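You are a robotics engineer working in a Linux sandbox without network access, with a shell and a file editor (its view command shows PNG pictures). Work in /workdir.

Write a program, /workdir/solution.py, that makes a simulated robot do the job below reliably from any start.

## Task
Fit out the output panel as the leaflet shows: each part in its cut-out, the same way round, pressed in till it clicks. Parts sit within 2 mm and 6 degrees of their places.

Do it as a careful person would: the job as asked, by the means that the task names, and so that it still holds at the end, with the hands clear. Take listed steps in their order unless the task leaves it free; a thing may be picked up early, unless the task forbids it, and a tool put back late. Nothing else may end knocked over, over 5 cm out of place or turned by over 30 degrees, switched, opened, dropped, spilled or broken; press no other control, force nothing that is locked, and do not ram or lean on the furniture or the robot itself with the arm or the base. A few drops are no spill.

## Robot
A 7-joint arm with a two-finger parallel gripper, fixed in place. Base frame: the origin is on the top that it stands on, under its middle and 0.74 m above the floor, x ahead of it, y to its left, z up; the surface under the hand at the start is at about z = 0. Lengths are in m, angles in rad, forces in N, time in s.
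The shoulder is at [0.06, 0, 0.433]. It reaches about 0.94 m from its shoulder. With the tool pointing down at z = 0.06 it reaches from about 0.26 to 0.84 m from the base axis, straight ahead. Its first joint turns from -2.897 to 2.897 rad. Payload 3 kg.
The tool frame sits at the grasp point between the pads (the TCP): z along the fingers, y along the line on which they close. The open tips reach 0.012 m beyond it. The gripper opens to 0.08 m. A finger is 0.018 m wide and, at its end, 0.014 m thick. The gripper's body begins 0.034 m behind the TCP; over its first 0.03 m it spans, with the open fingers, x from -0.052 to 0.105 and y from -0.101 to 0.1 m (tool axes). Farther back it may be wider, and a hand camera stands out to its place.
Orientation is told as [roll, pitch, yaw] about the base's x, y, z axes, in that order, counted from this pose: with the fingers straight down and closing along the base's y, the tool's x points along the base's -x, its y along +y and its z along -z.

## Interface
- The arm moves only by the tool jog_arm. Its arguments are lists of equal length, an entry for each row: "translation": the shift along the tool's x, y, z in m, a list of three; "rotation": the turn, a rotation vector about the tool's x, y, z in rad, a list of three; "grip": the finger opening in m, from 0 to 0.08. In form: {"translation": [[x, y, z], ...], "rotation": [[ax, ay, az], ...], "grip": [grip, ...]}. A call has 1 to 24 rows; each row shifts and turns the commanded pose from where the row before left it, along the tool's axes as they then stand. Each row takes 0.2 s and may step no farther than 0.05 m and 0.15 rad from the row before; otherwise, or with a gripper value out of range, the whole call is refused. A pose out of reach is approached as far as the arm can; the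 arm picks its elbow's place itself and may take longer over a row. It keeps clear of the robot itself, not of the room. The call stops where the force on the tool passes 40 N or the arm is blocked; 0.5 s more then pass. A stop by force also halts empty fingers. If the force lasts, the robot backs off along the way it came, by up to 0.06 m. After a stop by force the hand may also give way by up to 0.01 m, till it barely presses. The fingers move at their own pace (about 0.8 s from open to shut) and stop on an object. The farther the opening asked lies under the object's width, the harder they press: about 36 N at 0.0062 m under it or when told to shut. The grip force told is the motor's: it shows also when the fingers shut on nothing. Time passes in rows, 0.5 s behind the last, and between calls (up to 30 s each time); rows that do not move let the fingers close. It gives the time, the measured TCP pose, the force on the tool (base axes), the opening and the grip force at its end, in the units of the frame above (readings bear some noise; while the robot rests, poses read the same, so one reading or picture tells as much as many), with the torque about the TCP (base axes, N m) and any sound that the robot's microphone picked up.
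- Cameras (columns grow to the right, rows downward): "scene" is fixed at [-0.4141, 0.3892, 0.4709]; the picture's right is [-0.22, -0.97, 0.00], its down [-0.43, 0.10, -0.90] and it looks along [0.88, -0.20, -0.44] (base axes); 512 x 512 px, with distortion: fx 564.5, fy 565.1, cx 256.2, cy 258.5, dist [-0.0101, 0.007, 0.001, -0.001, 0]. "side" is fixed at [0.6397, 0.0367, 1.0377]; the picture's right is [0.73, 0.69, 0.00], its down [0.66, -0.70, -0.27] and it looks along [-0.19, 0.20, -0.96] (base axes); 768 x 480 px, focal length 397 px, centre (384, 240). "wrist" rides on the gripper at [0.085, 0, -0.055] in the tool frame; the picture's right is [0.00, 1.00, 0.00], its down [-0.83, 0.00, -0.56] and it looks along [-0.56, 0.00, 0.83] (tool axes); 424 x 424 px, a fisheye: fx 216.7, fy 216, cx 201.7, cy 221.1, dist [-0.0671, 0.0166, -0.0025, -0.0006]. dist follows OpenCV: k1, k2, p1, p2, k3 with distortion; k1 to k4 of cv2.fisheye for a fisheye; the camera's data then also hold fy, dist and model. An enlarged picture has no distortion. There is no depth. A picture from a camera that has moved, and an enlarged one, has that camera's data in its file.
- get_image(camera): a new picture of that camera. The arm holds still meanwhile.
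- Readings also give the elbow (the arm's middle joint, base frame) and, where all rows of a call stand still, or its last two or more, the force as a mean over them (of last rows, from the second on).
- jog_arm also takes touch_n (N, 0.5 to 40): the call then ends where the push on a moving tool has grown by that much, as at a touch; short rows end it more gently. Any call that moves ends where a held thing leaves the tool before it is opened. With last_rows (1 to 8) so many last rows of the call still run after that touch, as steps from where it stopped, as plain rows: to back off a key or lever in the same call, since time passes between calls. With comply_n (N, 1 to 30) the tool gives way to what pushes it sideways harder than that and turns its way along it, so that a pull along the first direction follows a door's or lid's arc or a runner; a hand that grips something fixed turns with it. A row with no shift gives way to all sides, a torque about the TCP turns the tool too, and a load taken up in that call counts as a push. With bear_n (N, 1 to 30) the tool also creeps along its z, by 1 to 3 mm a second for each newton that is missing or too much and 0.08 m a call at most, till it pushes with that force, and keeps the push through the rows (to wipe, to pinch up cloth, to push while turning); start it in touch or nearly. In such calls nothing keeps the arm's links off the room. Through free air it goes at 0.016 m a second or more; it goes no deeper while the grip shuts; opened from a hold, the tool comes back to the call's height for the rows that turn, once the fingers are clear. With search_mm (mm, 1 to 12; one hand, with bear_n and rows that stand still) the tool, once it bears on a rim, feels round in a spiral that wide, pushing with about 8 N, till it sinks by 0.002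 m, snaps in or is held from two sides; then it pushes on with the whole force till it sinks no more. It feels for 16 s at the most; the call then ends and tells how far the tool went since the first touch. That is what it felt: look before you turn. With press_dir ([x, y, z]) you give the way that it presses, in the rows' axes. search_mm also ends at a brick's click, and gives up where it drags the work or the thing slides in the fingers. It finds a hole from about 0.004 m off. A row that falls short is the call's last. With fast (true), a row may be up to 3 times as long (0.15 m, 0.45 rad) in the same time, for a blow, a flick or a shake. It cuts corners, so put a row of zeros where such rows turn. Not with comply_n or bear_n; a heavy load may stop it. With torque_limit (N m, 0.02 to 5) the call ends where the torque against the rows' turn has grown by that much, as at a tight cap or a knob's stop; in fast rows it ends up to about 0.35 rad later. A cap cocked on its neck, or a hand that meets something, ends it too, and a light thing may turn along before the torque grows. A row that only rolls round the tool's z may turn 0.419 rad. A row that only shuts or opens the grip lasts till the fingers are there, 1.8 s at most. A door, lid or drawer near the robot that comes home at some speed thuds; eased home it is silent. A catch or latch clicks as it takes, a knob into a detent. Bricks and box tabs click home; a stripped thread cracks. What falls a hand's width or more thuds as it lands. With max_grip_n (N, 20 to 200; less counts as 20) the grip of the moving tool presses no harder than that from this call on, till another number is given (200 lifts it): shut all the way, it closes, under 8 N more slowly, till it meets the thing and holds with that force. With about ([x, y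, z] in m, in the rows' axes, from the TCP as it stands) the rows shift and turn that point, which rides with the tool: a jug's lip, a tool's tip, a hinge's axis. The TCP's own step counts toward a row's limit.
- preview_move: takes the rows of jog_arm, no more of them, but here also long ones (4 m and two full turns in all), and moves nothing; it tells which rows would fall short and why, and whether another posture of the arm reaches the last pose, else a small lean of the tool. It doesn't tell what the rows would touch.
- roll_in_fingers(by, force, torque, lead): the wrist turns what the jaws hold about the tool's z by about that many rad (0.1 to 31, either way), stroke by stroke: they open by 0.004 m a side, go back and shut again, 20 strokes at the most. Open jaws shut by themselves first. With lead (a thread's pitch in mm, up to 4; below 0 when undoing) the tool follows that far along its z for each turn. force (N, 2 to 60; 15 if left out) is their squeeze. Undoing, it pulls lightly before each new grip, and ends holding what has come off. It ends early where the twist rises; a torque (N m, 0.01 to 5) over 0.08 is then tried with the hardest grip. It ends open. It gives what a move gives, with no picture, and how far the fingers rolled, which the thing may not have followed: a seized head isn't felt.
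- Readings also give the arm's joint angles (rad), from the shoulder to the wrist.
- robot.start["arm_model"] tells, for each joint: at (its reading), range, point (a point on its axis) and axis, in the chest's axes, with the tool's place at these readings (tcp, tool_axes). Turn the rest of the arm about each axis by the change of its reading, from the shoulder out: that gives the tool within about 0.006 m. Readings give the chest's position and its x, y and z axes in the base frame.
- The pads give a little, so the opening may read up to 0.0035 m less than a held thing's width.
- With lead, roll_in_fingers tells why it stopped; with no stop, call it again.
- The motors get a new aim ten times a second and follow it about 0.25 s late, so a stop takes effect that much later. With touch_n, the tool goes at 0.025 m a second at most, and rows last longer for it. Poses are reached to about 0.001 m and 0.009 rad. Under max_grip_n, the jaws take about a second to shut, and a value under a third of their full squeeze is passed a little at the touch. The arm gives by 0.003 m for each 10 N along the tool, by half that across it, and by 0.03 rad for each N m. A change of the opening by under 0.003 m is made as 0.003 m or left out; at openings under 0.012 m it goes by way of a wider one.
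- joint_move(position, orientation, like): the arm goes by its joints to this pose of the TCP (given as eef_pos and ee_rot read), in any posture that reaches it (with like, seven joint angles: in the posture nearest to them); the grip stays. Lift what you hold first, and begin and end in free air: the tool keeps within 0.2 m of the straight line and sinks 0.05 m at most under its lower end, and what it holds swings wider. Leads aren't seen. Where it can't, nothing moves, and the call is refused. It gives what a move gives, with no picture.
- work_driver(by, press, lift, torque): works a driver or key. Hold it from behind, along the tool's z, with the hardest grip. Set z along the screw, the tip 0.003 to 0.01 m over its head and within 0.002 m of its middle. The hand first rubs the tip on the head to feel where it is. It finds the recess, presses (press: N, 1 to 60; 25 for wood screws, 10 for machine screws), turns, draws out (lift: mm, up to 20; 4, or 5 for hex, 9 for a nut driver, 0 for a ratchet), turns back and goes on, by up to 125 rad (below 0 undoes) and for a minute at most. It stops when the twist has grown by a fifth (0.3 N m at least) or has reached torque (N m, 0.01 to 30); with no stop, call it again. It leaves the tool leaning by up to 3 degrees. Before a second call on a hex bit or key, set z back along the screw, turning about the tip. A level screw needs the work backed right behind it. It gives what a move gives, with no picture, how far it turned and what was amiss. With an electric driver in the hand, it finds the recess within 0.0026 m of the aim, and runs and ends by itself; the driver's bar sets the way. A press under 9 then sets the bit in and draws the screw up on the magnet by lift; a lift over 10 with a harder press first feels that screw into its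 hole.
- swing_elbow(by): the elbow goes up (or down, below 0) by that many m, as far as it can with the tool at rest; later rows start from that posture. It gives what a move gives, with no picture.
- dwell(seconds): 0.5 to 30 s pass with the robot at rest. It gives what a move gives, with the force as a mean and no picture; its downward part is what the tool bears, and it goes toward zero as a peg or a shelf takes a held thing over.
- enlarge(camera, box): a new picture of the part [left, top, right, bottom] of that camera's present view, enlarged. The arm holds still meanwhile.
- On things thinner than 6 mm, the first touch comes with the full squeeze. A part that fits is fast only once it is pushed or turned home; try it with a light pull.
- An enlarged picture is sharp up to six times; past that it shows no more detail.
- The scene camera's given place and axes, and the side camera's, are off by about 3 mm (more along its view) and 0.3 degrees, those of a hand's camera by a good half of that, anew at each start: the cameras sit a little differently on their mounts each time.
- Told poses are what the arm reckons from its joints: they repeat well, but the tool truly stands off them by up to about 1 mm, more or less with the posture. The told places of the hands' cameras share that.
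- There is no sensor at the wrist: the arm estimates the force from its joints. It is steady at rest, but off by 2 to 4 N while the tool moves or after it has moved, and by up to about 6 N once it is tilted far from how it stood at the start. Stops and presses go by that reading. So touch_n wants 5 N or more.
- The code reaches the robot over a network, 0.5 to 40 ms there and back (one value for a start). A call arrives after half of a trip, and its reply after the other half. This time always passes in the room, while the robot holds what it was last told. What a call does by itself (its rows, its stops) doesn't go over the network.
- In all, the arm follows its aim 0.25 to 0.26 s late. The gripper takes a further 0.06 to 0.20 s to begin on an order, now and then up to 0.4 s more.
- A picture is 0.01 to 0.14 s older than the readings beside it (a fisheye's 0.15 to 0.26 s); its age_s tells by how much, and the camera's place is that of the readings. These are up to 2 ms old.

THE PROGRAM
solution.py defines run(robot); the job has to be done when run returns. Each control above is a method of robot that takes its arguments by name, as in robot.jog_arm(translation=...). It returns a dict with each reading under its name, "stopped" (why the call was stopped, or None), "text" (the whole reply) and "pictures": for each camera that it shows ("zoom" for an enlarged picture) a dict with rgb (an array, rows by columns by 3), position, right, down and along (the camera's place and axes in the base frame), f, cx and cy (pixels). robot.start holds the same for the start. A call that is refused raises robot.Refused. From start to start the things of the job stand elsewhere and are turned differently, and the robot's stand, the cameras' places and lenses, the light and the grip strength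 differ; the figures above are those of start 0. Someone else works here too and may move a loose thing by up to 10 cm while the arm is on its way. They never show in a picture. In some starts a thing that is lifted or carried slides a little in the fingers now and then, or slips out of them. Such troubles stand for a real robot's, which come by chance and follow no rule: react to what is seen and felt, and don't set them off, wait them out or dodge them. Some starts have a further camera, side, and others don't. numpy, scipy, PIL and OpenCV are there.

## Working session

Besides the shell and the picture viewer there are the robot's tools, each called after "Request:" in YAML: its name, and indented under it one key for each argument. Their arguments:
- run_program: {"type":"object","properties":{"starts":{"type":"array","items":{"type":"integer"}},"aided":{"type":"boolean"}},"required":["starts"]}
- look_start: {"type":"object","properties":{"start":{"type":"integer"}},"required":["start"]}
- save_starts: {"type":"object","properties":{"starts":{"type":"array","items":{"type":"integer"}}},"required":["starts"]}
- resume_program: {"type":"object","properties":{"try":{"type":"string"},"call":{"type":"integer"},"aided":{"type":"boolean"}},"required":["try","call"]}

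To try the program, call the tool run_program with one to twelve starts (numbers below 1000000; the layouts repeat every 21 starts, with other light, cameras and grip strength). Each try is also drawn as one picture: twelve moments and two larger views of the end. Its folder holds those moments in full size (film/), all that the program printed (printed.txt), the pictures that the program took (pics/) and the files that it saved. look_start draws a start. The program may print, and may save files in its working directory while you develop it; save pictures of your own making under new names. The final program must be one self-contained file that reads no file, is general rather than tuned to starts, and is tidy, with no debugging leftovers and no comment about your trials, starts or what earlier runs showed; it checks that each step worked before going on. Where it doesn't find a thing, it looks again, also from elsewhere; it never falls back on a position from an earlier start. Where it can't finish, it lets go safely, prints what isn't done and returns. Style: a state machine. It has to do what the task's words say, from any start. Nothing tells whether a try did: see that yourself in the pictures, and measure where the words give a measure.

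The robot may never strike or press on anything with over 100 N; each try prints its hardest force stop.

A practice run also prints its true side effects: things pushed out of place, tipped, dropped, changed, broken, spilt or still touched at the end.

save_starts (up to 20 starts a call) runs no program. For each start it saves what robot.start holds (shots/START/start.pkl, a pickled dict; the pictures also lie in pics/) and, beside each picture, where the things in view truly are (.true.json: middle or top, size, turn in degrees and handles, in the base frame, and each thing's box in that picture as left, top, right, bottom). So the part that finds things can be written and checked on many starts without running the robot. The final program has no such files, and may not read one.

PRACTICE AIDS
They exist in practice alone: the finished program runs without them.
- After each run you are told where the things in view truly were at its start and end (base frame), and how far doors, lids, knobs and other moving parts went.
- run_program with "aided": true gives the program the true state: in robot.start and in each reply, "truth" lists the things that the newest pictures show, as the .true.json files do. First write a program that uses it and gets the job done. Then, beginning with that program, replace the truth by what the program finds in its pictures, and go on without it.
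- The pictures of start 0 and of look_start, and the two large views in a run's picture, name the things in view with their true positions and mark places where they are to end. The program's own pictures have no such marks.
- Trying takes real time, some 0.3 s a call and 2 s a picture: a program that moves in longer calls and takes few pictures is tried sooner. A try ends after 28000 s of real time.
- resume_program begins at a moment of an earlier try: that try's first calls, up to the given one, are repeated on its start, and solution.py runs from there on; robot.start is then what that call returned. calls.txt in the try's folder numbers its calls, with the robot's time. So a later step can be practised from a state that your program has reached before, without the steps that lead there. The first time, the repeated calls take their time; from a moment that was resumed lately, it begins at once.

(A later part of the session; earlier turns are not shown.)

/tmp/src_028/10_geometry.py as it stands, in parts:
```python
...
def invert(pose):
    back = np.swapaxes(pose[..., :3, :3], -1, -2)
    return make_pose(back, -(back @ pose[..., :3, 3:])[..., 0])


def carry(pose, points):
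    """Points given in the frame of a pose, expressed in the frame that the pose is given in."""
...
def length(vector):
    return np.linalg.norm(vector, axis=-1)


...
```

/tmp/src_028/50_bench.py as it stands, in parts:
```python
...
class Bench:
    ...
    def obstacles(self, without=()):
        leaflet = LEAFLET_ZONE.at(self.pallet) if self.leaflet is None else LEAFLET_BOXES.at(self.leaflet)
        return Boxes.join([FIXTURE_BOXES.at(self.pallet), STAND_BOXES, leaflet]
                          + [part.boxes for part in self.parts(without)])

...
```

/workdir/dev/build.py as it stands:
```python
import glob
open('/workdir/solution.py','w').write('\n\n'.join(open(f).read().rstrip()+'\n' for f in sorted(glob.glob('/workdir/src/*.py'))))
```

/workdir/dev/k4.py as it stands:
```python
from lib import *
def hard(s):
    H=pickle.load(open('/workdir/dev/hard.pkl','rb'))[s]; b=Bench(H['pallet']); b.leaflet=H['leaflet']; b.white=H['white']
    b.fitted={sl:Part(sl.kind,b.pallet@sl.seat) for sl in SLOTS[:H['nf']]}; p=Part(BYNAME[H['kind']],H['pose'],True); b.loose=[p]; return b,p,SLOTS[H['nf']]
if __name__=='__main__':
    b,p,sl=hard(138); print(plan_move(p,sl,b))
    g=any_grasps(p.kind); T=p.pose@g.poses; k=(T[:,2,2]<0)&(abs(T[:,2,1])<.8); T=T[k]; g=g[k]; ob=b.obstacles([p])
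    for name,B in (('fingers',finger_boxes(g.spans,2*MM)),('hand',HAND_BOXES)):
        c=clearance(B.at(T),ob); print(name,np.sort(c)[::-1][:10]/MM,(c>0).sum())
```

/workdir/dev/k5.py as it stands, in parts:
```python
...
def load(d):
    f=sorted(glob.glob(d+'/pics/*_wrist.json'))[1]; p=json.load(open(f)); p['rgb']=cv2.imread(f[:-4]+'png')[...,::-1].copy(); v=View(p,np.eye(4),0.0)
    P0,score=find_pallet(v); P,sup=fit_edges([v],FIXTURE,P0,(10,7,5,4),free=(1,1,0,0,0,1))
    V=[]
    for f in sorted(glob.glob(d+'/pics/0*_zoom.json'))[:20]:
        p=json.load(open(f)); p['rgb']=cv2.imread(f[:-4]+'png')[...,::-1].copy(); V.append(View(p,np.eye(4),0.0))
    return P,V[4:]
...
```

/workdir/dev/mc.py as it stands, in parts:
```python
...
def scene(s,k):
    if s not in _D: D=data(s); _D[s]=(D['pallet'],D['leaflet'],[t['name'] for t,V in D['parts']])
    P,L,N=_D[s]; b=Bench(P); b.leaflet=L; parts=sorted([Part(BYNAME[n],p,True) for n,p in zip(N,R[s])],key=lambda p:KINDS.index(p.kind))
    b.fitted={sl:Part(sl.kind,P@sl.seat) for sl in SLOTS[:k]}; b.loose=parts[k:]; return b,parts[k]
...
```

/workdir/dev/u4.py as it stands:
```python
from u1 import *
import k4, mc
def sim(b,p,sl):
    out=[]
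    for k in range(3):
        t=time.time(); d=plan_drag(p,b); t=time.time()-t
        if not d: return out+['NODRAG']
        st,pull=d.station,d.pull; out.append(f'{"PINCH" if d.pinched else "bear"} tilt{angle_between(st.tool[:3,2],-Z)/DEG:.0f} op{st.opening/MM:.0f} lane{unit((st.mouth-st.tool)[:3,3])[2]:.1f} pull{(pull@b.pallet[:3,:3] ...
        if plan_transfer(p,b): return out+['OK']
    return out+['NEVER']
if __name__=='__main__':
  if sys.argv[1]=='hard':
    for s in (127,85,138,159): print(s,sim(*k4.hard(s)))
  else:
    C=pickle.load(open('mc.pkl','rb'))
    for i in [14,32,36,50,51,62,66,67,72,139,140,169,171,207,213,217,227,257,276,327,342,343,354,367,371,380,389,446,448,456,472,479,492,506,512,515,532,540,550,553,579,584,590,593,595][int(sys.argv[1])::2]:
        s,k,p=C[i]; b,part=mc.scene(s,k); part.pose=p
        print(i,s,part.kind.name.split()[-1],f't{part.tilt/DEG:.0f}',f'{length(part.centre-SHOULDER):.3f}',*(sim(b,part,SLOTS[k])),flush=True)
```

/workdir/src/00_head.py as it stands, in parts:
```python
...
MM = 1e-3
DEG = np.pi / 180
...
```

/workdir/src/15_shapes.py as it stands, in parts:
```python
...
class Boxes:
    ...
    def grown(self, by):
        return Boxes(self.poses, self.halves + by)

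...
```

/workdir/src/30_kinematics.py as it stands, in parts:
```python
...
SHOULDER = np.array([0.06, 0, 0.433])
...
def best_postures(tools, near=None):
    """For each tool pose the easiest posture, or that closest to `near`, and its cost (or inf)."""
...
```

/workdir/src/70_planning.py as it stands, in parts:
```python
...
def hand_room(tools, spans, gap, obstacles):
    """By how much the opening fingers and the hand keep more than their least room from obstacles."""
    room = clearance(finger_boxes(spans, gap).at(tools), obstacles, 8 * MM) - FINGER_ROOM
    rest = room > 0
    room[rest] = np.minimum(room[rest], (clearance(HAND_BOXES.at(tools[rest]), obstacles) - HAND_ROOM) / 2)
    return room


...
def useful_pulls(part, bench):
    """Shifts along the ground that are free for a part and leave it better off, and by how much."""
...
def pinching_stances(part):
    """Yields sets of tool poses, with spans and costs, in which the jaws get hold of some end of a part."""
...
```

```bash
cd /workdir/dev && export OMP_NUM_THREADS=1 OPENBLAS_NUM_THREADS=1 && cat > u6.py <<'E'
from u4 import *
C=pickle.load(open('mc.pkl','rb'))
for i in [139,36,342,550,171,327,389,532,51,62,595,257,227,276,593,456,515,14,492,512]:
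    s,k,p=C[i]; b,part=mc.scene(s,k); part.pose=p
    pulls,g=useful_pulls(part,b)
    ob=b.obstacles([part]).grown(-1.2*MM)
    n=[0,0,0]
    for tools,spans,costs in pinching_stances(part):
        j,e=best_postures(tools); r=hand_room(tools,spans,2.5*MM,ob)>0
        n[0]+=np.isfinite(e).sum(); n[1]+=r.sum(); n[2]+=(r&np.isfinite(e)).sum()
    lf=carry(invert(b.leaflet),part.centre)/MM if b.leaflet is not None else 0
    print(i,s,part.kind.name.split()[-1],f't{part.tilt/DEG:.0f}',f'{length(part.centre-SHOULDER):.3f}','pal',(carry(invert(b.pallet),part.centre)/MM).round(),'leaf',lf.round(),'pulls',len(pulls),'reach/room/both',n,flush=True)
E
python u6.py; cat ../src/50_bench.py
```

```text
139 1 switch t0 0.904 pal [248. 216.  16.] leaf [236.  45.  16.] pulls 4 reach/room/both [np.int64(6093), np.int64(806), np.int64(0)]
36 1 switch t0 0.915 pal [259. 221.  16.] leaf [247.  49.  16.] pulls 17 reach/room/both [np.int64(5094), np.int64(1412), np.int64(0)]
342 14 switch t0 0.919 pal [262. 223.  17.] leaf [244.  77.  16.] pulls 21 reach/room/both [np.int64(4650), np.int64(1285), np.int64(0)]
550 7 switch t85 0.926 pal [295. 163.  12.] leaf [240.  27.  12.] pulls 2 reach/room/both [np.int64(3967), np.int64(1386), np.int64(0)]
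171 1 lamp t86 0.935 pal [275. 230.   8.] leaf [263.  58.   8.] pulls 27 reach/room/both [np.int64(1257), np.int64(1233), np.int64(0)]
327 19 switch t0 0.936 pal [310. 235.  16.] leaf [307.  65.  16.] pulls 33 reach/room/both [np.int64(2162), np.int64(4387), np.int64(0)]
389 14 switch t0 0.942 pal [323. 163.  17.] leaf [305.  16.  16.] pulls 24 reach/room/both [np.int64(1192), np.int64(6324), np.int64(0)]
532 7 switch t85 0.952 pal [323. 173.  12.] leaf [268.  39.  12.] pulls 7 reach/room/both [np.int64(106), np.int64(2949), np.int64(0)]
51 14 switch t0 0.956 pal [348. 144.  17.] leaf [330.  -3.  16.] pulls 26 reach/room/both [np.int64(205), np.int64(8032), np.int64(0)]
62 14 switch t0 0.961 pal [341. 172.  17.] leaf [324.  25.  16.] pulls 24 reach/room/both [np.int64(0), np.int64(8524), np.int64(0)]
595 1 lamp t86 0.964 pal [344. 164.   8.] leaf [333.  -8.   8.] pulls 20 reach/room/both [np.int64(4), np.int64(3803), np.int64(0)]
257 13 module t84 0.966 pal [446.  -4.   9.] leaf [ 409. -200.   10.] pulls 36 reach/room/both [np.int64(0), np.int64(7452), np.int64(0)]
227 18 module t180 0.967 pal [378. 151.  15.] leaf [345.   4.  15.] pulls 21 reach/room/both [np.int64(2), np.int64(8694), np.int64(0)]
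276 6 module t84 0.968 pal [452.  25.  17.] leaf [ 427. -156.   17.] pulls 34 reach/room/both [np.int64(0), np.int64(11682), np.int64(0)]
593 7 module t84 0.968 pal [435. -26.   9.] leaf [ 397. -149.   10.] pulls 36 reach/room/both [np.int64(0), np.int64(7448), np.int64(0)]
456 18 module t180 0.969 pal [381. 146.  15.] leaf [349.  -0.  15.] pulls 26 reach/room/both [np.int64(0), np.int64(9078), np.int64(0)]
515 7 switch t85 0.970 pal [410.  52.  12.] leaf [365. -74.  12.] pulls 31 reach/room/both [np.int64(0), np.int64(9738), np.int64(0)]
14 8 switch t85 0.971 pal [421. -11.  12.] leaf [ 437. -185.   12.] pulls 36 reach/room/both [np.int64(0), np.int64(9849), np.int64(0)]
492 7 module t84 0.971 pal [436. -18.   9.] leaf [ 397. -141.   10.] pulls 36 reach/room/both [np.int64(0), np.int64(7445), np.int64(0)]
512 10 switch t85 0.971 pal [449. -52.  15.] leaf [ 453. -249.   15.] pulls 34 reach/room/both [np.int64(0), np.int64(12144), np.int64(0)]
# ---------------------------------------------------------------------------------------------
# What is known of the bench
# ---------------------------------------------------------------------------------------------

STAND = STAND_BOXES.grown(3 * MM).as_screen()
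LEAFLET_ZONE = Boxes.of(((-450, 450), (130, 400), (0, 280)))


@dataclass(eq=False)
class Part:
    kind: Kind
    pose: np.ndarray
    facing_known: bool = False

    @property
    def centre(self):
        return carry(self.pose, self.kind.shape.middle)

    @property
    def tilt(self):
        return angle_between(self.pose[:3, 2], Z)

    @property
    def boxes(self):
        return self.kind.boxes.at(self.pose)


class Bench:
    """The places of the pallet, the leaflet and the parts, as last seen.

    `white` is the panel's colour in the pictures; `tried` holds the tool poses tried for this cut-out.
    """

    def __init__(self, pallet):
        self.pallet = pallet
        self.leaflet = None
        self.white = None
        self.loose = []
        self.fitted = {}
        self.tried = []

    def point(self, x, y, z):
        """A point given in mm on the pallet."""
        return carry(self.pallet, np.array([x, y, z]) * MM)

    @property
    def panel_halves(self):
        return [self.point(x, 0, PANEL_TOP) for x in (-60, 70)]

    def parts(self, without=()):
        return [part for part in (*self.loose, *self.fitted.values()) if part not in without]

    def needed(self, kind):
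        """How many parts of a kind are still to be fitted."""
        return sum(slot.kind is kind and slot not in self.fitted for slot in SLOTS)

    def missing(self, kind):
        """How many of those have not been found."""
        return self.needed(kind) - sum(part.kind is kind for part in self.loose)

    def has_room(self, part):
        """Whether a part could lie where it seems to, clear of the middles of the others."""
        return all(length(part.centre - other.centre) > 12 * MM for other in self.parts())

    def add(self, part, keep=()):
        """Notes a loose part; if there is one too many of its kind, the nearest older one has moved."""
        if not self.missing(part.kind):
            self.loose.remove(min((other for other in self.loose if other.kind is part.kind and other not in keep),
                                  key=lambda other: length(other.centre - part.centre)))
        self.loose.append(part)

    def scenery(self, without=()):
        """Everything that shows in pictures, as shapes with their poses."""
        fixed = [(FIXTURE, self.pallet), (STAND, np.eye(4))]
        if self.leaflet is not None:
            fixed.append((LEAFLET, self.leaflet))
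        return fixed + [(part.kind.shape, part.pose) for part in self.parts(without)]

    def obstacles(self, without=()):
        leaflet = LEAFLET_ZONE.at(self.pallet) if self.leaflet is None else LEAFLET_BOXES.at(self.leaflet)
        return Boxes.join([FIXTURE_BOXES.at(self.pallet), STAND_BOXES, leaflet]
                          + [part.boxes for part in self.parts(without)])

    def staleness(self, tools):
        """For each tool pose, a cost for how often much the same has been tried; inf if too often."""
        tried = np.reshape(self.tried, (-1, 1, 4, 4))
        alike = ((length((tools - tried)[..., :3, 3]) < 8 * MM) & (length((tools - tried)[..., :3, 1]) < 0.3)
                 & (length((tools - tried)[..., :3, 2]) < 0.3))
        return np.array([0, 4, 8, np.inf])[np.minimum(alike.sum(0), 3)]

    def in_sight(self, eyes, points):
        """Which points (columns) the fixed things leave in sight of which eyes (rows)."""
        origins, ends = np.repeat(eyes, len(points), 0), np.tile(points, (len(eyes), 1))
        clear = np.ones(len(ends), bool)
        for shape, pose in self.scenery(without=self.parts()):
            back = invert(pose)
            depth = shape.cast(carry(back, origins), unit(ends - origins) @ back[:3, :3].T)[0]
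            clear &= depth > length(ends - origins) - 8 * MM
        return clear.reshape(len(eyes), -1)
```

```bash
cd /workdir && python dev/build.py && python dev/lint.py; cmp solution.py dev/built_042.py && cmp solution.py runs/042_start162/solution.py && echo same; grep -n -i "start [0-9]\|trial\|debug\|todo\|truth\|pickle" solution.py
```

```text
undefined []
same
```

Request:
run_program:
  starts: [174,175,176,177,178,179,180,181,182,183,184,185]

```text
start 174: the program ran to its end; ended at 822 s after 696 calls; force stops 0; side effects: none; picture: runs/044_start174/film.png
truly, at the start (base frame, m): mains outlet middle [0.139, 0.294, 0.028], turned -43.0 degrees; mains outlet middle [0.277, 0.151, 0.028], turned -59.0 degrees; volt meter middle [0.572, 0.078, 0.027], turned 129.0 degrees; charging module middle [0.82, 0.192, 0.017], turned -81.0 degrees; rocker switch middle [0.692, 0.304, 0.026], turned 0.0 degrees; reset breaker middle [0.858, 0.102, 0.01], turned 20.0 degrees; pilot lamp middle [0.79, 0.294, 0.022], turned 177.0 degrees; panel leaflet middle [0.483, 0.473, 0.133], turned -1.0 degrees; output panel middle [0.455, 0.19, 0.042], turned 0.0 degrees; output panel pallet middle [0.455, 0.19, 0.023], turned 0.0 degrees
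truly, at the end (base frame, m): mains outlet middle [0.365, 0.188, 0.038], turned 0.0 degrees; mains outlet middle [0.423, 0.188, 0.038], turned 0.0 degrees; volt meter middle [0.491, 0.212, 0.039], turned 0.0 degrees; charging module middle [0.491, 0.164, 0.037], turned 0.0 degrees; rocker switch middle [0.553, 0.21, 0.041], turned -1.0 degrees; reset breaker middle [0.535, 0.163, 0.04], turned -176.0 degrees; pilot lamp middle [0.564, 0.163, 0.041], turned -134.0 degrees; output panel middle [0.455, 0.19, 0.042], turned 0.0 degrees; output panel pallet middle [0.455, 0.19, 0.023], turned 0.0 degrees; panel leaflet middle [0.483, 0.473, 0.133], turned -1.0 degrees
Fitted: mains outlet
Fitted: mains outlet
Fitted: volt meter
Fitted: charging module
Fitted: rocker switch
Fitted: pilot lamp
Fitted: reset breaker
All parts are fitted.

start 175: the program ran to its end; ended at 997 s after 820 calls; force stops 0; side effects: none; picture: runs/044_start175/film.png
truly, at the start (base frame, m): mains outlet middle [0.27, 0.158, 0.024], turned -153.0 degrees; mains outlet middle [0.286, 0.234, 0.028], turned 80.0 degrees; volt meter middle [0.655, 0.18, 0.027], turned 159.0 degrees; charging module middle [0.807, 0.231, 0.015], turned -91.0 degrees; rocker switch middle [0.785, 0.404, 0.026], turned -55.0 degrees; reset breaker middle [0.567, 0.206, 0.024], turned 80.0 degrees; pilot lamp middle [0.808, 0.163, 0.008], turned -88.0 degrees; output panel middle [0.455, 0.29, 0.042], turned 0.0 degrees; output panel pallet middle [0.455, 0.29, 0.023], turned 0.0 degrees; panel leaflet middle [0.513, 0.544, 0.133], turned -5.0 degrees
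truly, at the end (base frame, m): mains outlet middle [0.423, 0.288, 0.038], turned 0.0 degrees; mains outlet middle [0.365, 0.288, 0.038], turned 0.0 degrees; volt meter middle [0.491, 0.311, 0.039], turned 0.0 degrees; charging module middle [0.491, 0.263, 0.037], turned 179.0 degrees; rocker switch middle [0.553, 0.309, 0.041], turned 0.0 degrees; reset breaker middle [0.535, 0.262, 0.04], turned -115.0 degrees; pilot lamp middle [0.564, 0.262, 0.041], turned 54.0 degrees; output panel middle [0.455, 0.29, 0.042], turned 0.0 degrees; output panel pallet middle [0.455, 0.29, 0.023], turned 0.0 degrees; panel leaflet middle [0.513, 0.544, 0.133], turned -5.0 degrees
Fitted: mains outlet
Fitted: mains outlet
Fitted: volt meter
Fitted: charging module
Fitted: rocker switch
Fitted: pilot lamp
Fitted: reset breaker
All parts are fitted.

start 176: the program ran to its end; ended at 874 s after 729 calls; force stops 0; side effects: none; picture: runs/044_start176/film.png
truly, at the start (base frame, m): mains outlet middle [0.326, 0.121, 0.028], turned -158.0 degrees; mains outlet middle [0.348, -0.006, 0.021], turned 169.0 degrees; volt meter middle [0.75, 0.272, 0.022], turned -46.0 degrees; charging module middle [0.676, 0.098, 0.024], turned 85.0 degrees; rocker switch middle [0.863, 0.158, 0.017], turned 31.0 degrees; reset breaker middle [0.665, -0.046, 0.01], turned 102.0 degrees; pilot lamp middle [0.793, -0.03, 0.008], turned 52.0 degrees; output panel middle [0.505, 0.14, 0.042], turned 0.0 degrees
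truly, at the end (base frame, m): mains outlet middle [0.415, 0.137, 0.038], turned 0.0 degrees; mains outlet middle [0.473, 0.137, 0.038], turned 0.0 degrees; volt meter middle [0.541, 0.161, 0.039], turned 0.0 degrees; charging module middle [0.541, 0.113, 0.037], turned 179.0 degrees; rocker switch middle [0.603, 0.159, 0.041], turned 0.0 degrees; reset breaker middle [0.585, 0.112, 0.04], turned -20.0 degrees; pilot lamp middle [0.614, 0.112, 0.041], turned 155.0 degrees; output panel middle [0.505, 0.139, 0.042], turned 0.0 degrees; output panel pallet middle [0.505, 0.14, 0.023], turned 0.0 degrees; panel leaflet middle [0.474, 0.393, 0.133], turned 1.0 degrees
Fitted: mains outlet
Fitted: mains outlet
Fitted: volt meter
Fitted: charging module
Fitted: rocker switch
Fitted: pilot lamp
Fitted: reset breaker
All parts are fitted.

start 177: the program ran to its end; ended at 877 s after 738 calls; force stops 0; side effects: none; picture: runs/044_start177/film.png
truly, at the start (base frame, m): mains outlet middle [0.225, 0.304, 0.028], turned -25.0 degrees; mains outlet middle [0.294, 0.073, 0.028], turned 37.0 degrees; volt meter middle [0.778, 0.307, 0.027], turned 54.0 degrees; charging module middle [0.768, 0.072, 0.024], turned 137.0 degrees; rocker switch middle [0.608, 0.104, 0.026], turned 11.0 degrees; reset breaker middle [0.739, 0.243, 0.025], turned 81.0 degrees; pilot lamp middle [0.647, 0.05, 0.008], turned -134.0 degrees; output panel middle [0.505, 0.19, 0.042], turned 0.0 degrees; panel leaflet middle [0.486, 0.449, 0.133], turned 2.0 degrees; output panel pallet middle [0.505, 0.19, 0.023], turned 0.0 degrees
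truly, at the end (base frame, m): mains outlet middle [0.415, 0.188, 0.038], turned 0.0 degrees; mains outlet middle [0.473, 0.188, 0.038], turned 0.0 degrees; volt meter middle [0.541, 0.212, 0.039], turned 0.0 degrees; charging module middle [0.541, 0.164, 0.037], turned -180.0 degrees; rocker switch middle [0.603, 0.21, 0.041], turned 0.0 degrees; reset breaker middle [0.585, 0.163, 0.04], turned -116.0 degrees; pilot lamp middle [0.614, 0.163, 0.041], turned -79.0 degrees; output panel middle [0.505, 0.19, 0.042], turned 0.0 degrees; output panel pallet middle [0.505, 0.19, 0.023], turned 0.0 degrees; panel leaflet middle [0.486, 0.449, 0.133], turned 2.0 degrees
Fitted: mains outlet
Fitted: mains outlet
Fitted: volt meter
Fitted: charging module
Fitted: rocker switch
Fitted: pilot lamp
Fitted: reset breaker
All parts are fitted.

start 178: the program ran to its end; ended at 702 s after 652 calls; force stops 0; side effects: fp outlet2 on the floor; picture: runs/044_start178/film.png
truly, at the start (base frame, m): mains outlet middle [0.19, 0.403, 0.028], turned -152.0 degrees; mains outlet middle [0.234, 0.179, 0.028], turned -100.0 degrees; volt meter middle [0.71, 0.421, 0.022], turned 89.0 degrees; charging module middle [0.665, 0.174, 0.024], turned 147.0 degrees; rocker switch middle [0.818, 0.265, 0.015], turned -1.0 degrees; reset breaker middle [0.807, 0.16, 0.01], turned -53.0 degrees; pilot lamp middle [0.63, 0.257, 0.022], turned 166.0 degrees; output panel middle [0.455, 0.29, 0.042], turned 0.0 degrees
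truly, at the end (base frame, m): mains outlet middle [0.365, 0.288, 0.038], turned 0.0 degrees; mains outlet middle [0.257, -1.177, -0.726], turned 175.0 degrees; volt meter middle [0.71, 0.421, 0.022], turned 89.0 degrees; charging module middle [0.665, 0.174, 0.024], turned 147.0 degrees; rocker switch middle [0.818, 0.265, 0.015], turned -1.0 degrees; reset breaker middle [0.807, 0.16, 0.01], turned -53.0 degrees; pilot lamp middle [0.63, 0.257, 0.022], turned 166.0 degrees; output panel middle [0.455, 0.29, 0.042], turned 0.0 degrees; output panel pallet middle [0.455, 0.29, 0.023], turned 0.0 degrees
Fitted: mains outlet
Cannot go on: no mains outlet can be found
Not fitted: mains outlet, volt meter, charging module, rocker switch, pilot lamp, reset breaker

start 179: the program ran to its end; ended at 822 s after 691 calls; force stops 0; side effects: none; picture: runs/044_start179/film.png
truly, at the start (base frame, m): mains outlet middle [0.237, 0.282, 0.028], turned 93.0 degrees; mains outlet middle [0.21, 0.174, 0.028], turned 80.0 degrees; volt meter middle [0.64, 0.405, 0.027], turned -39.0 degrees; charging module middle [0.57, 0.227, 0.024], turned -11.0 degrees; rocker switch middle [0.63, 0.143, 0.015], turned -93.0 degrees; reset breaker middle [0.561, 0.279, 0.024], turned -164.0 degrees; pilot lamp middle [0.711, 0.172, 0.021], turned -170.0 degrees; panel leaflet middle [0.354, 0.54, 0.133], turned 0.0 degrees; output panel middle [0.405, 0.29, 0.042], turned 0.0 degrees; output panel pallet middle [0.405, 0.29, 0.023], turned 0.0 degrees
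truly, at the end (base frame, m): mains outlet middle [0.315, 0.288, 0.038], turned 0.0 degrees; mains outlet middle [0.373, 0.288, 0.038], turned 0.0 degrees; volt meter middle [0.441, 0.312, 0.039], turned 0.0 degrees; charging module middle [0.441, 0.264, 0.037], turned -1.0 degrees; rocker switch middle [0.503, 0.31, 0.041], turned 0.0 degrees; reset breaker middle [0.485, 0.263, 0.04], turned -105.0 degrees; pilot lamp middle [0.514, 0.263, 0.041], turned -151.0 degrees; output panel middle [0.405, 0.29, 0.042], turned 0.0 degrees; output panel pallet middle [0.405, 0.29, 0.023], turned 0.0 degrees; panel leaflet middle [0.354, 0.54, 0.133], turned 0.0 degrees
Fitted: mains outlet
Fitted: mains outlet
Fitted: volt meter
Fitted: charging module
Fitted: rocker switch
Fitted: pilot lamp
Fitted: reset breaker
All parts are fitted.

start 180: the program ran to its end; ended at 888 s after 749 calls; force stops 0; side effects: none; picture: runs/044_start180/film.png
truly, at the start (base frame, m): mains outlet middle [0.019, 0.326, 0.028], turned 3.0 degrees; mains outlet middle [0.171, 0.157, 0.024], turned -38.0 degrees; volt meter middle [0.694, 0.362, 0.027], turned -96.0 degrees; charging module middle [0.705, 0.273, 0.019], turned 157.0 degrees; rocker switch middle [0.621, 0.147, 0.014], turned -111.0 degrees; reset breaker middle [0.512, 0.263, 0.024], turned -177.0 degrees; pilot lamp middle [0.629, 0.42, 0.015], turned -19.0 degrees; output panel middle [0.355, 0.29, 0.042], turned 0.0 degrees
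truly, at the end (base frame, m): mains outlet middle [0.265, 0.288, 0.038], turned 0.0 degrees; mains outlet middle [0.323, 0.288, 0.038], turned 0.0 degrees; volt meter middle [0.391, 0.312, 0.039], turned 0.0 degrees; charging module middle [0.391, 0.264, 0.037], turned -180.0 degrees; rocker switch middle [0.453, 0.31, 0.041], turned 0.0 degrees; reset breaker middle [0.435, 0.263, 0.04], turned -150.0 degrees; pilot lamp middle [0.464, 0.263, 0.041], turned -90.0 degrees; output panel middle [0.355, 0.29, 0.042], turned 0.0 degrees; output panel pallet middle [0.355, 0.29, 0.023], turned 0.0 degrees; panel leaflet middle [0.336, 0.562, 0.133], turned 4.0 degrees
Fitted: mains outlet
Fitted: mains outlet
Fitted: volt meter
Fitted: charging module
Fitted: rocker switch
Fitted: pilot lamp
Fitted: reset breaker
All parts are fitted.

start 181: the program ran to its end; ended at 934 s after 771 calls; force stops 0; side effects: none; picture: runs/044_start181/film.png
truly, at the start (base frame, m): mains outlet middle [0.302, -0.086, 0.028], turned 27.0 degrees; mains outlet middle [0.123, -0.189, 0.028], turned -113.0 degrees; volt meter middle [0.143, -0.57, 0.027], turned -97.0 degrees; charging module middle [0.206, -0.757, 0.015], turned -180.0 degrees; rocker switch middle [0.345, -0.76, 0.02], turned -90.0 degrees; reset breaker middle [0.078, -0.676, 0.01], turned 178.0 degrees; pilot lamp middle [0.112, -0.698, 0.015], turned -16.0 degrees; output panel middle [0.24, -0.405, 0.042], turned -90.0 degrees; output panel pallet middle [0.24, -0.405, 0.023], turned -90.0 degrees; panel leaflet middle [0.494, -0.415, 0.133], turned -85.0 degrees
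truly, at the end (base frame, m): mains outlet middle [0.238, -0.315, 0.038], turned -90.0 degrees; mains outlet middle [0.238, -0.373, 0.038], turned -90.0 degrees; volt meter middle [0.262, -0.441, 0.039], turned -90.0 degrees; charging module middle [0.214, -0.441, 0.037], turned 89.0 degrees; rocker switch middle [0.26, -0.503, 0.041], turned -91.0 degrees; reset breaker middle [0.213, -0.485, 0.04], turned 21.0 degrees; pilot lamp middle [0.213, -0.514, 0.041], turned -156.0 degrees; output panel middle [0.24, -0.405, 0.042], turned -90.0 degrees; output panel pallet middle [0.24, -0.405, 0.023], turned -90.0 degrees; panel leaflet middle [0.494, -0.415, 0.133], turned -85.0 degrees
Fitted: mains outlet
Fitted: mains outlet
Fitted: volt meter
Fitted: charging module
Fitted: rocker switch
Fitted: pilot lamp
Fitted: reset breaker
All parts are fitted.

start 182: the program ran to its end; ended at 793 s after 676 calls; force stops 0; side effects: none; picture: runs/044_start182/film.png
truly, at the start (base frame, m): mains outlet middle [0.233, 0.338, 0.021], turned 22.0 degrees; mains outlet middle [0.306, 0.071, 0.028], turned 77.0 degrees; volt meter middle [0.73, 0.245, 0.027], turned 0.0 degrees; charging module middle [0.747, 0.072, 0.023], turned -2.0 degrees; rocker switch middle [0.768, 0.329, 0.017], turned 88.0 degrees; reset breaker middle [0.805, 0.079, 0.024], turned -55.0 degrees; pilot lamp middle [0.874, 0.195, 0.008], turned -177.0 degrees; panel leaflet middle [0.522, 0.432, 0.133], turned 0.0 degrees; output panel middle [0.505, 0.19, 0.042], turned 0.0 degrees; output panel pallet middle [0.505, 0.19, 0.023], turned 0.0 degrees
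truly, at the end (base frame, m): mains outlet middle [0.473, 0.188, 0.038], turned 0.0 degrees; mains outlet middle [0.415, 0.188, 0.038], turned 0.0 degrees; volt meter middle [0.541, 0.212, 0.039], turned 0.0 degrees; charging module middle [0.541, 0.164, 0.037], turned 180.0 degrees; rocker switch middle [0.603, 0.21, 0.041], turned 0.0 degrees; reset breaker middle [0.585, 0.163, 0.04], turned -91.0 degrees; pilot lamp middle [0.614, 0.163, 0.041], turned 114.0 degrees; output panel middle [0.505, 0.19, 0.042], turned 0.0 degrees; output panel pallet middle [0.505, 0.19, 0.023], turned 0.0 degrees; panel leaflet middle [0.522, 0.432, 0.133], turned 0.0 degrees
Fitted: mains outlet
Fitted: mains outlet
Fitted: volt meter
Fitted: charging module
Fitted: rocker switch
Fitted: pilot lamp
Fitted: reset breaker
All parts are fitted.

start 183: the program ran to its end; ended at 899 s after 738 calls; force stops 0; side effects: none; picture: runs/044_start183/film.png
truly, at the start (base frame, m): mains outlet middle [0.155, 0.335, 0.028], turned 0.0 degrees; mains outlet middle [0.191, 0.44, 0.021], turned -113.0 degrees; volt meter middle [0.63, 0.345, 0.027], turned 0.0 degrees; charging module middle [0.768, 0.271, 0.015], turned 66.0 degrees; rocker switch middle [0.678, 0.178, 0.026], turned 179.0 degrees; reset breaker middle [0.638, 0.395, 0.024], turned -97.0 degrees; pilot lamp middle [0.576, 0.126, 0.008], turned -82.0 degrees; output panel middle [0.405, 0.29, 0.042], turned 0.0 degrees; output panel pallet middle [0.405, 0.29, 0.023], turned 0.0 degrees; panel leaflet middle [0.453, 0.563, 0.133], turned -2.0 degrees
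truly, at the end (base frame, m): mains outlet middle [0.316, 0.288, 0.038], turned 0.0 degrees; mains outlet middle [0.374, 0.288, 0.038], turned 0.0 degrees; volt meter middle [0.442, 0.311, 0.039], turned 0.0 degrees; charging module middle [0.441, 0.263, 0.037], turned -180.0 degrees; rocker switch middle [0.504, 0.309, 0.041], turned -1.0 degrees; reset breaker middle [0.486, 0.262, 0.04], turned -149.0 degrees; pilot lamp middle [0.514, 0.262, 0.041], turned -88.0 degrees; output panel middle [0.406, 0.29, 0.042], turned 0.0 degrees; output panel pallet middle [0.405, 0.29, 0.023], turned 0.0 degrees; panel leaflet middle [0.453, 0.563, 0.133], turned -2.0 degrees
Fitted: mains outlet
Fitted: mains outlet
Fitted: volt meter
Fitted: charging module
Fitted: rocker switch
Fitted: pilot lamp
Fitted: reset breaker
All parts are fitted.

start 184: the program ran to its end; ended at 1092 s after 906 calls; force stops 1, the hardest at 59 N; side effects: none; picture: runs/044_start184/film.png
truly, at the start (base frame, m): mains outlet middle [0.299, 0.199, 0.028], turned -106.0 degrees; mains outlet middle [0.247, -0.006, 0.028], turned 60.0 degrees; volt meter middle [0.619, -0.202, 0.027], turned -45.0 degrees; charging module middle [0.551, -0.417, 0.015], turned -58.0 degrees; rocker switch middle [0.687, -0.337, 0.017], turned -69.0 degrees; reset breaker middle [0.681, -0.192, 0.024], turned -145.0 degrees; pilot lamp middle [0.484, -0.251, 0.022], turned -171.0 degrees; output panel middle [0.421, -0.081, 0.042], turned -45.0 degrees; output panel pallet middle [0.421, -0.081, 0.023], turned -45.0 degrees
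truly, at the end (base frame, m): mains outlet middle [0.396, -0.06, 0.038], turned -45.0 degrees; mains outlet middle [0.355, -0.019, 0.038], turned -45.0 degrees; volt meter middle [0.461, -0.091, 0.039], turned -45.0 degrees; charging module middle [0.428, -0.125, 0.037], turned 134.0 degrees; rocker switch middle [0.504, -0.137, 0.041], turned -45.0 degrees; reset breaker middle [0.458, -0.157, 0.04], turned 108.0 degrees; pilot lamp middle [0.478, -0.178, 0.041], turned 139.0 degrees; output panel middle [0.42, -0.081, 0.042], turned -45.0 degrees; output panel pallet middle [0.421, -0.081, 0.023], turned -45.0 degrees; panel leaflet middle [0.628, 0.072, 0.133], turned -49.0 degrees
Fitted: mains outlet
Fitted: mains outlet
Fitted: volt meter
Fitted: charging module
Fitted: rocker switch
Fitted: pilot lamp
Fitted: reset breaker
All parts are fitted.

start 185: the program ran to its end; ended at 891 s after 719 calls; force stops 0; side effects: none; picture: runs/044_start185/film.png
truly, at the start (base frame, m): mains outlet middle [0.055, 0.335, 0.028], turned 0.0 degrees; mains outlet middle [0.073, 0.408, 0.028], turned -157.0 degrees; volt meter middle [0.675, 0.337, 0.014], turned -116.0 degrees; charging module middle [0.59, 0.435, 0.015], turned -169.0 degrees; rocker switch middle [0.646, 0.158, 0.019], turned -62.0 degrees; reset breaker middle [0.569, 0.159, 0.016], turned -6.0 degrees; pilot lamp middle [0.665, 0.276, 0.008], turned -133.0 degrees
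truly, at the end (base frame, m): mains outlet middle [0.215, 0.288, 0.038], turned 0.0 degrees; mains outlet middle [0.273, 0.288, 0.038], turned 0.0 degrees; volt meter middle [0.341, 0.312, 0.039], turned 0.0 degrees; charging module middle [0.341, 0.264, 0.037], turned 0.0 degrees; rocker switch middle [0.403, 0.31, 0.041], turned -1.0 degrees; reset breaker middle [0.385, 0.263, 0.04], turned -119.0 degrees; pilot lamp middle [0.414, 0.263, 0.041], turned 159.0 degrees; output panel middle [0.305, 0.29, 0.042], turned 0.0 degrees; output panel pallet middle [0.305, 0.29, 0.023], turned 0.0 degrees; panel leaflet middle [0.262, 0.568, 0.133], turned -3.0 degrees
Fitted: mains outlet
Fitted: mains outlet
Fitted: volt meter
Fitted: charging module
Fitted: rocker switch
Fitted: pilot lamp
Fitted: reset breaker
All parts are fitted.
```

View /workdir/runs/044_start178/film.png

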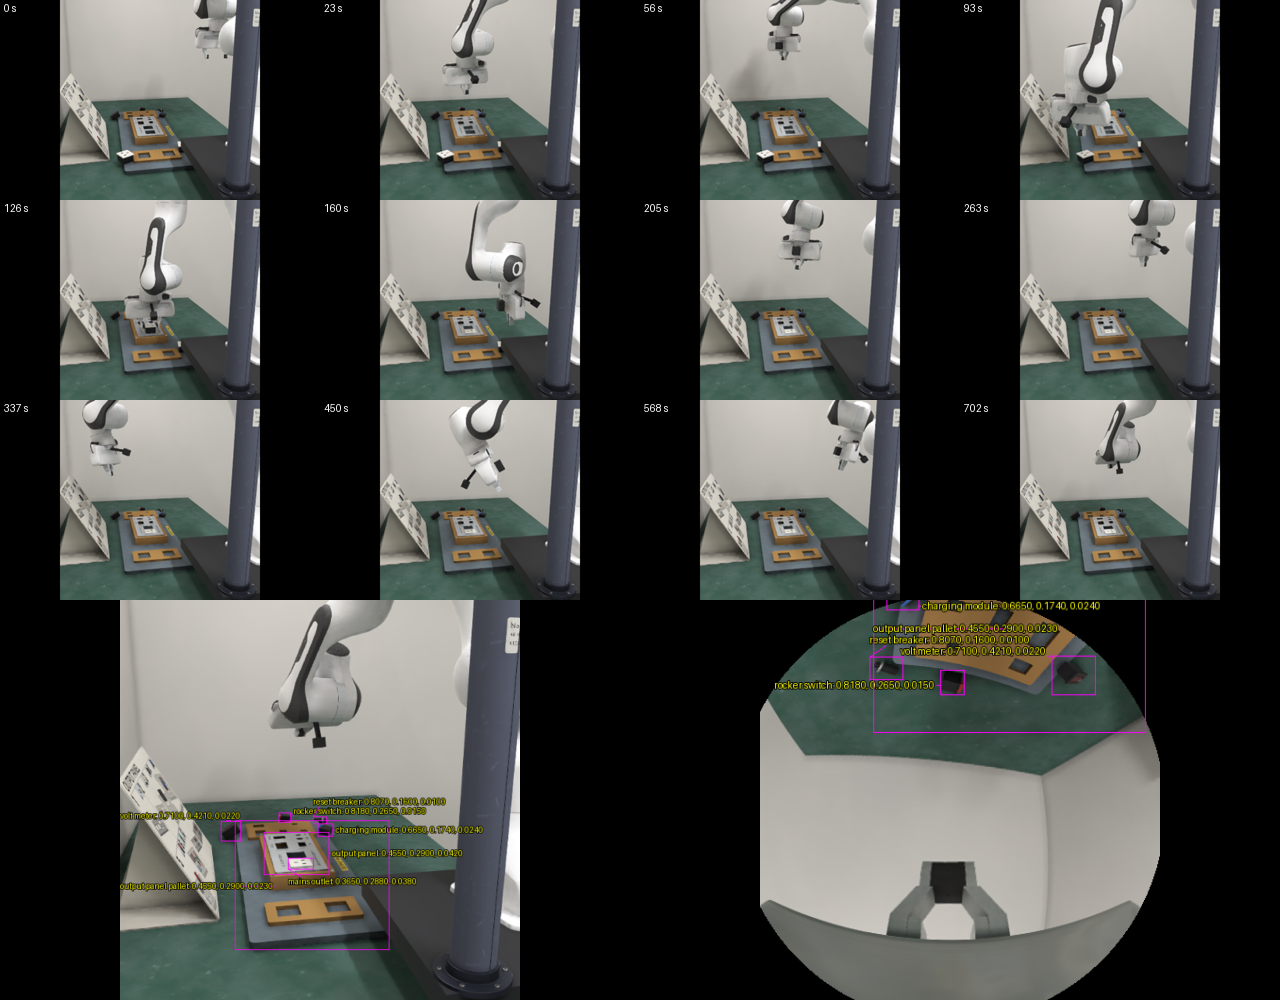

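```bash
cd /workdir && awk '{print $1":"$2":"substr($4,1,4)}' runs/044_start178/calls.txt | sed -n 100,290p | tr '\n' ' '; echo; ls runs/044_start178/pics | grep png | tr '\n' ' ' | cut -c1-1500; cat mont.py; head -c 900 runs/044_start178/pics/$(ls runs/044_start178/pics | grep json | sed -n 50p)
```

```text
100:130.9:jog_ 101:131.7:jog_ 102:132.4:jog_ 103:133.8:jog_ 104:134.7:jog_ 105:136.9:jog_ 106:137.6:jog_ 107:138.7:jog_ 108:139.4:jog_ 109:140.1:jog_ 110:140.8:jog_ 111:141.5:jog_ 112:142.2:jog_ 113:143.0:jog_ 114:144.4:jog_ 115:145.2:jog_ 116:145.9:jog_ 117:146.6:jog_ 118:147.3:jog_ 119:148.0:jog_ 120:149.1:jog_ 121:150.1:dwel 122:150.1:enla 123:152.8:join 124:153.8:dwel 125:153.8:enla 126:160.0:join 127:161.0:dwel 128:161.1:enla 129:163.9:join 130:165.1:join 131:166.1:dwel 132:166.1:enla 133:168.5:jog_ 134:170.8:join 135:173.6:join 136:176.3:join 137:177.3:dwel 138:177.4:enla 139:178.2:jog_ 140:180.5:jog_ 141:181.5:dwel 142:181.5:enla 143:183.0:jog_ 144:186.2:jog_ 145:187.2:dwel 146:187.2:enla 147:190.5:join 148:192.9:join 149:193.9:dwel 150:193.9:enla 151:196.5:join 152:198.3:join 153:199.3:dwel 154:199.3:enla 155:199.3:enla 156:199.3:enla 157:199.3:enla 158:205.0:join 159:206.0:dwel 160:206.0:enla 161:206.1:enla 162:206.1:enla 163:206.1:enla 164:207.9:join 165:208.9:dwel 166:208.9:enla 167:209.0:enla 168:209.0:enla 169:209.0:enla 170:212.6:join 171:213.6:dwel 172:213.6:enla 173:217.1:join 174:218.1:dwel 175:218.1:enla 176:221.8:join 177:222.8:dwel 178:222.8:enla 179:225.0:join 180:226.0:dwel 181:226.0:enla 182:226.0:enla 183:226.0:enla 184:226.0:enla 185:233.0:join 186:234.0:dwel 187:234.0:enla 188:234.0:enla 189:234.0:enla 190:234.0:enla 191:236.3:join 192:237.3:dwel 193:237.3:enla 194:237.3:enla 195:237.3:enla 196:237.3:enla 197:241.8:join 198:242.8:dwel 199:242.8:enla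 200:242.8:enla 201:242.9:enla 202:242.9:enla 203:248.5:join 204:249.5:dwel 205:249.5:enla 206:249.5:enla 207:249.5:enla 208:249.5:enla 209:252.8:join 210:253.8:dwel 211:253.8:enla 212:253.8:enla 213:253.8:enla 214:253.8:enla 215:262.7:join 216:263.7:dwel 217:263.7:enla 218:263.7:enla 219:263.7:enla 220:263.7:enla 221:268.2:join 222:269.2:dwel 223:269.2:enla 224:269.2:enla 225:269.2:enla 226:269.2:enla 227:271.3:join 228:272.3:dwel 229:272.3:enla 230:272.3:enla 231:272.3:enla 232:272.3:enla 233:277.5:join 234:278.5:dwel 235:278.5:enla 236:278.5:enla 237:278.5:enla 238:278.6:enla 239:283.5:join 240:284.5:dwel 241:284.5:enla 242:284.5:enla 243:284.5:enla 244:284.5:enla 245:288.4:join 246:289.4:dwel 247:289.4:enla 248:289.5:enla 249:289.5:enla 250:289.5:enla 251:299.1:join 252:300.1:dwel 253:300.1:enla 254:300.1:enla 255:300.1:enla 256:300.1:enla 257:302.3:join 258:303.3:dwel 259:303.3:enla 260:303.3:enla 261:303.3:enla 262:303.4:enla 263:306.9:join 264:307.9:dwel 265:307.9:enla 266:307.9:enla 267:307.9:enla 268:307.9:enla 269:312.5:join 270:315.4:join 271:316.5:dwel 272:316.5:enla 273:316.5:enla 274:316.5:enla 275:316.5:enla 276:320.4:join 277:321.4:dwel 278:321.4:enla 279:321.5:enla 280:321.5:enla 281:321.5:enla 282:327.9:join 283:328.9:dwel 284:329.0:enla 285:329.0:enla 286:329.0:enla 287:329.0:enla 288:336.7:join 289:340.5:join 290:341.5:dwel 
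000_scene.png 000_side.png 000_wrist.png 003_wrist.png 007_zoom.png 008_zoom.png 012_zoom.png 013_zoom.png 017_zoom.png 018_zoom.png 022_zoom.png 023_zoom.png 027_zoom.png 028_zoom.png 031_zoom.png 032_zoom.png 036_zoom.png 037_zoom.png 038_zoom.png 039_zoom.png 042_zoom.png 043_zoom.png 044_zoom.png 045_zoom.png 049_zoom.png 050_zoom.png 051_zoom.png 052_zoom.png 056_zoom.png 057_zoom.png 058_zoom.png 059_zoom.png 063_zoom.png 064_zoom.png 065_zoom.png 066_zoom.png 070_zoom.png 071_zoom.png 072_zoom.png 073_zoom.png 077_zoom.png 081_zoom.png 085_zoom.png 090_zoom.png 094_zoom.png 099_zoom.png 103_zoom.png 104_zoom.png 107_zoom.png 108_zoom.png 142_zoom.png 145_zoom.png 149_zoom.png 153_zoom.png 160_zoom.png 165_zoom.png 169_zoom.png 174_zoom.png 178_zoom.png 179_zoom.png 180_zoom.png 181_zoom.png 185_zoom.png 186_zoom.png 187_zoom.png 188_zoom.png 191_zoom.png 192_zoom.png 193_zoom.png 194_zoom.png 197_zoom.png 201_zoom.png 204_zoom.png 207_zoom.png 208_zoom.png 209_zoom.png 210_zoom.png 214_zoom.png 215_zoom.png 216_zoom.png 217_zoom.png 220_zoom.png 221_zoom.png 222_zoom.png 223_zoom.png 226_zoom.png 227_zoom.png 228_zoom.png 229_zoom.png 233_zoom.png 234_zoom.png 235_zoom.png 236_zoom.png 239_zoom.png 240_zoom.png 241_zoom.png 242_zoom.png 246_zoom.png 247_zoom.png 248_zoom.png 249_zoom.png 252_zoom.png 253_zoom.png 254_zoom.png 255_zoom.png 258_zoom.png 259_zoom.png 260_zoom.png 261_zoom.png 265_zoom.png 266_zoom.png 267_zoom.png 268_zoom.png 271_zoom.png 272_zoom.png 27
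import sys,cv2,numpy as np
out=sys.argv[1]; n=int(sys.argv[2]); sc=float(sys.argv[3])
ims=[]
for f in sys.argv[4:]:
    im=cv2.imread(f); im=cv2.resize(im,None,fx=sc,fy=sc,interpolation=cv2.INTER_AREA if sc<1 else cv2.INTER_CUBIC)
    cv2.putText(im,f.split('/')[-1][:-4],(3,14),0,0.5,(0,255,255),1); ims.append(im)
h=max(i.shape[0] for i in ims); w=max(i.shape[1] for i in ims)
ims=[cv2.copyMakeBorder(i,0,h-i.shape[0],0,w-i.shape[1],0) for i in ims]
while len(ims)%n: ims.append(np.zeros_like(ims[0]))
cv2.imwrite(out,np.vstack([np.hstack(ims[i:i+n]) for i in range(0,len(ims),n)]))
{"position": [0.2797, 0.2879, 0.1353], "right": [0.0011, 1.0, -0.0043], "down": [0.8342, 0.0015, 0.5515], "along": [0.5515, -0.0042, -0.8341], "f": 378.9, "cx": 216.5, "cy": 114.0, "age_s": 0.198}
```

```bash
cd /workdir/runs/044_start178/pics && python ../../../mont.py /workdir/v/a.png 4 0.8 145_zoom.png 149_zoom.png 153_zoom.png 160_zoom.png 165_zoom.png 169_zoom.png 174_zoom.png 178_zoom.png && for i in 145 149 153 160 165 169 174 178; do echo $i $(cat ${i}_zoom.json); done; ls ../film
```

```text
145 {"position": [0.2059, 0.2839, 0.1831], "right": [0.9647, 0.2633, -0.0015], "down": [0.2168, -0.791, 0.5721], "along": [0.1494, -0.5522, -0.8202], "f": 795.6, "cx": 221.0, "cy": 205.9, "age_s": 0.226}
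149 {"position": [0.2338, 0.0701, 0.1836], "right": [-1.0, 0.0039, 0.0023], "down": [0.0046, 0.8195, 0.5729], "along": [0.0003, 0.5729, -0.8195], "f": 804.3, "cx": 216.7, "cy": 208.2, "age_s": 0.225}
153 {"position": [0.3706, 0.2155, 0.155], "right": [0.2593, -0.9658, -0.0027], "down": [-0.6445, -0.1751, 0.7443], "along": [-0.7192, -0.1912, -0.668], "f": 807.2, "cx": 218.8, "cy": 208.2, "age_s": 0.212}
160 {"position": [0.2992, 0.1692, 0.1786], "right": [-0.1668, -0.986, 0.0019], "down": [-0.9353, 0.1589, 0.3162], "along": [-0.312, 0.051, -0.9487], "f": 722.1, "cx": 214.6, "cy": 139.9, "age_s": 0.203}
165 {"position": [0.2988, 0.1695, 0.1187], "right": [-0.1666, -0.986, 0.0017], "down": [-0.9353, 0.1586, 0.3165], "along": [-0.3123, 0.0511, -0.9486], "f": 433.9, "cx": 215.4, "cy": 51.0, "age_s": 0.198}
169 {"position": [0.298, 0.1692, 0.1771], "right": [-0.1667, -0.986, 0.002], "down": [-0.9352, 0.1588, 0.3163], "along": [-0.3123, 0.0509, -0.9486], "f": 433.1, "cx": 216.9, "cy": 50.9, "age_s": 0.207}
174 {"position": [0.6171, 0.1013, 0.4253], "right": [0.9749, 0.2061, -0.084], "down": [0.216, -0.785, 0.5806], "along": [0.0537, -0.5841, -0.8099], "f": 428.6, "cx": 215.3, "cy": 39.8, "age_s": 0.2}
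178 {"position": [0.31, 0.3526, 0.3727], "right": [0.5015, 0.8652, 0.001], "down": [0.6909, -0.4012, 0.6015], "along": [0.5207, -0.301, -0.7989], "f": 553.6, "cx": 453.8, "cy": 446.6, "age_s": 0.213}
00_0s.png
01_23s.png
02_56s.png
03_93s.png
04_126s.png
05_160s.png
06_205s.png
07_263s.png
08_337s.png
09_450s.png
10_568s.png
11_702s.png
```

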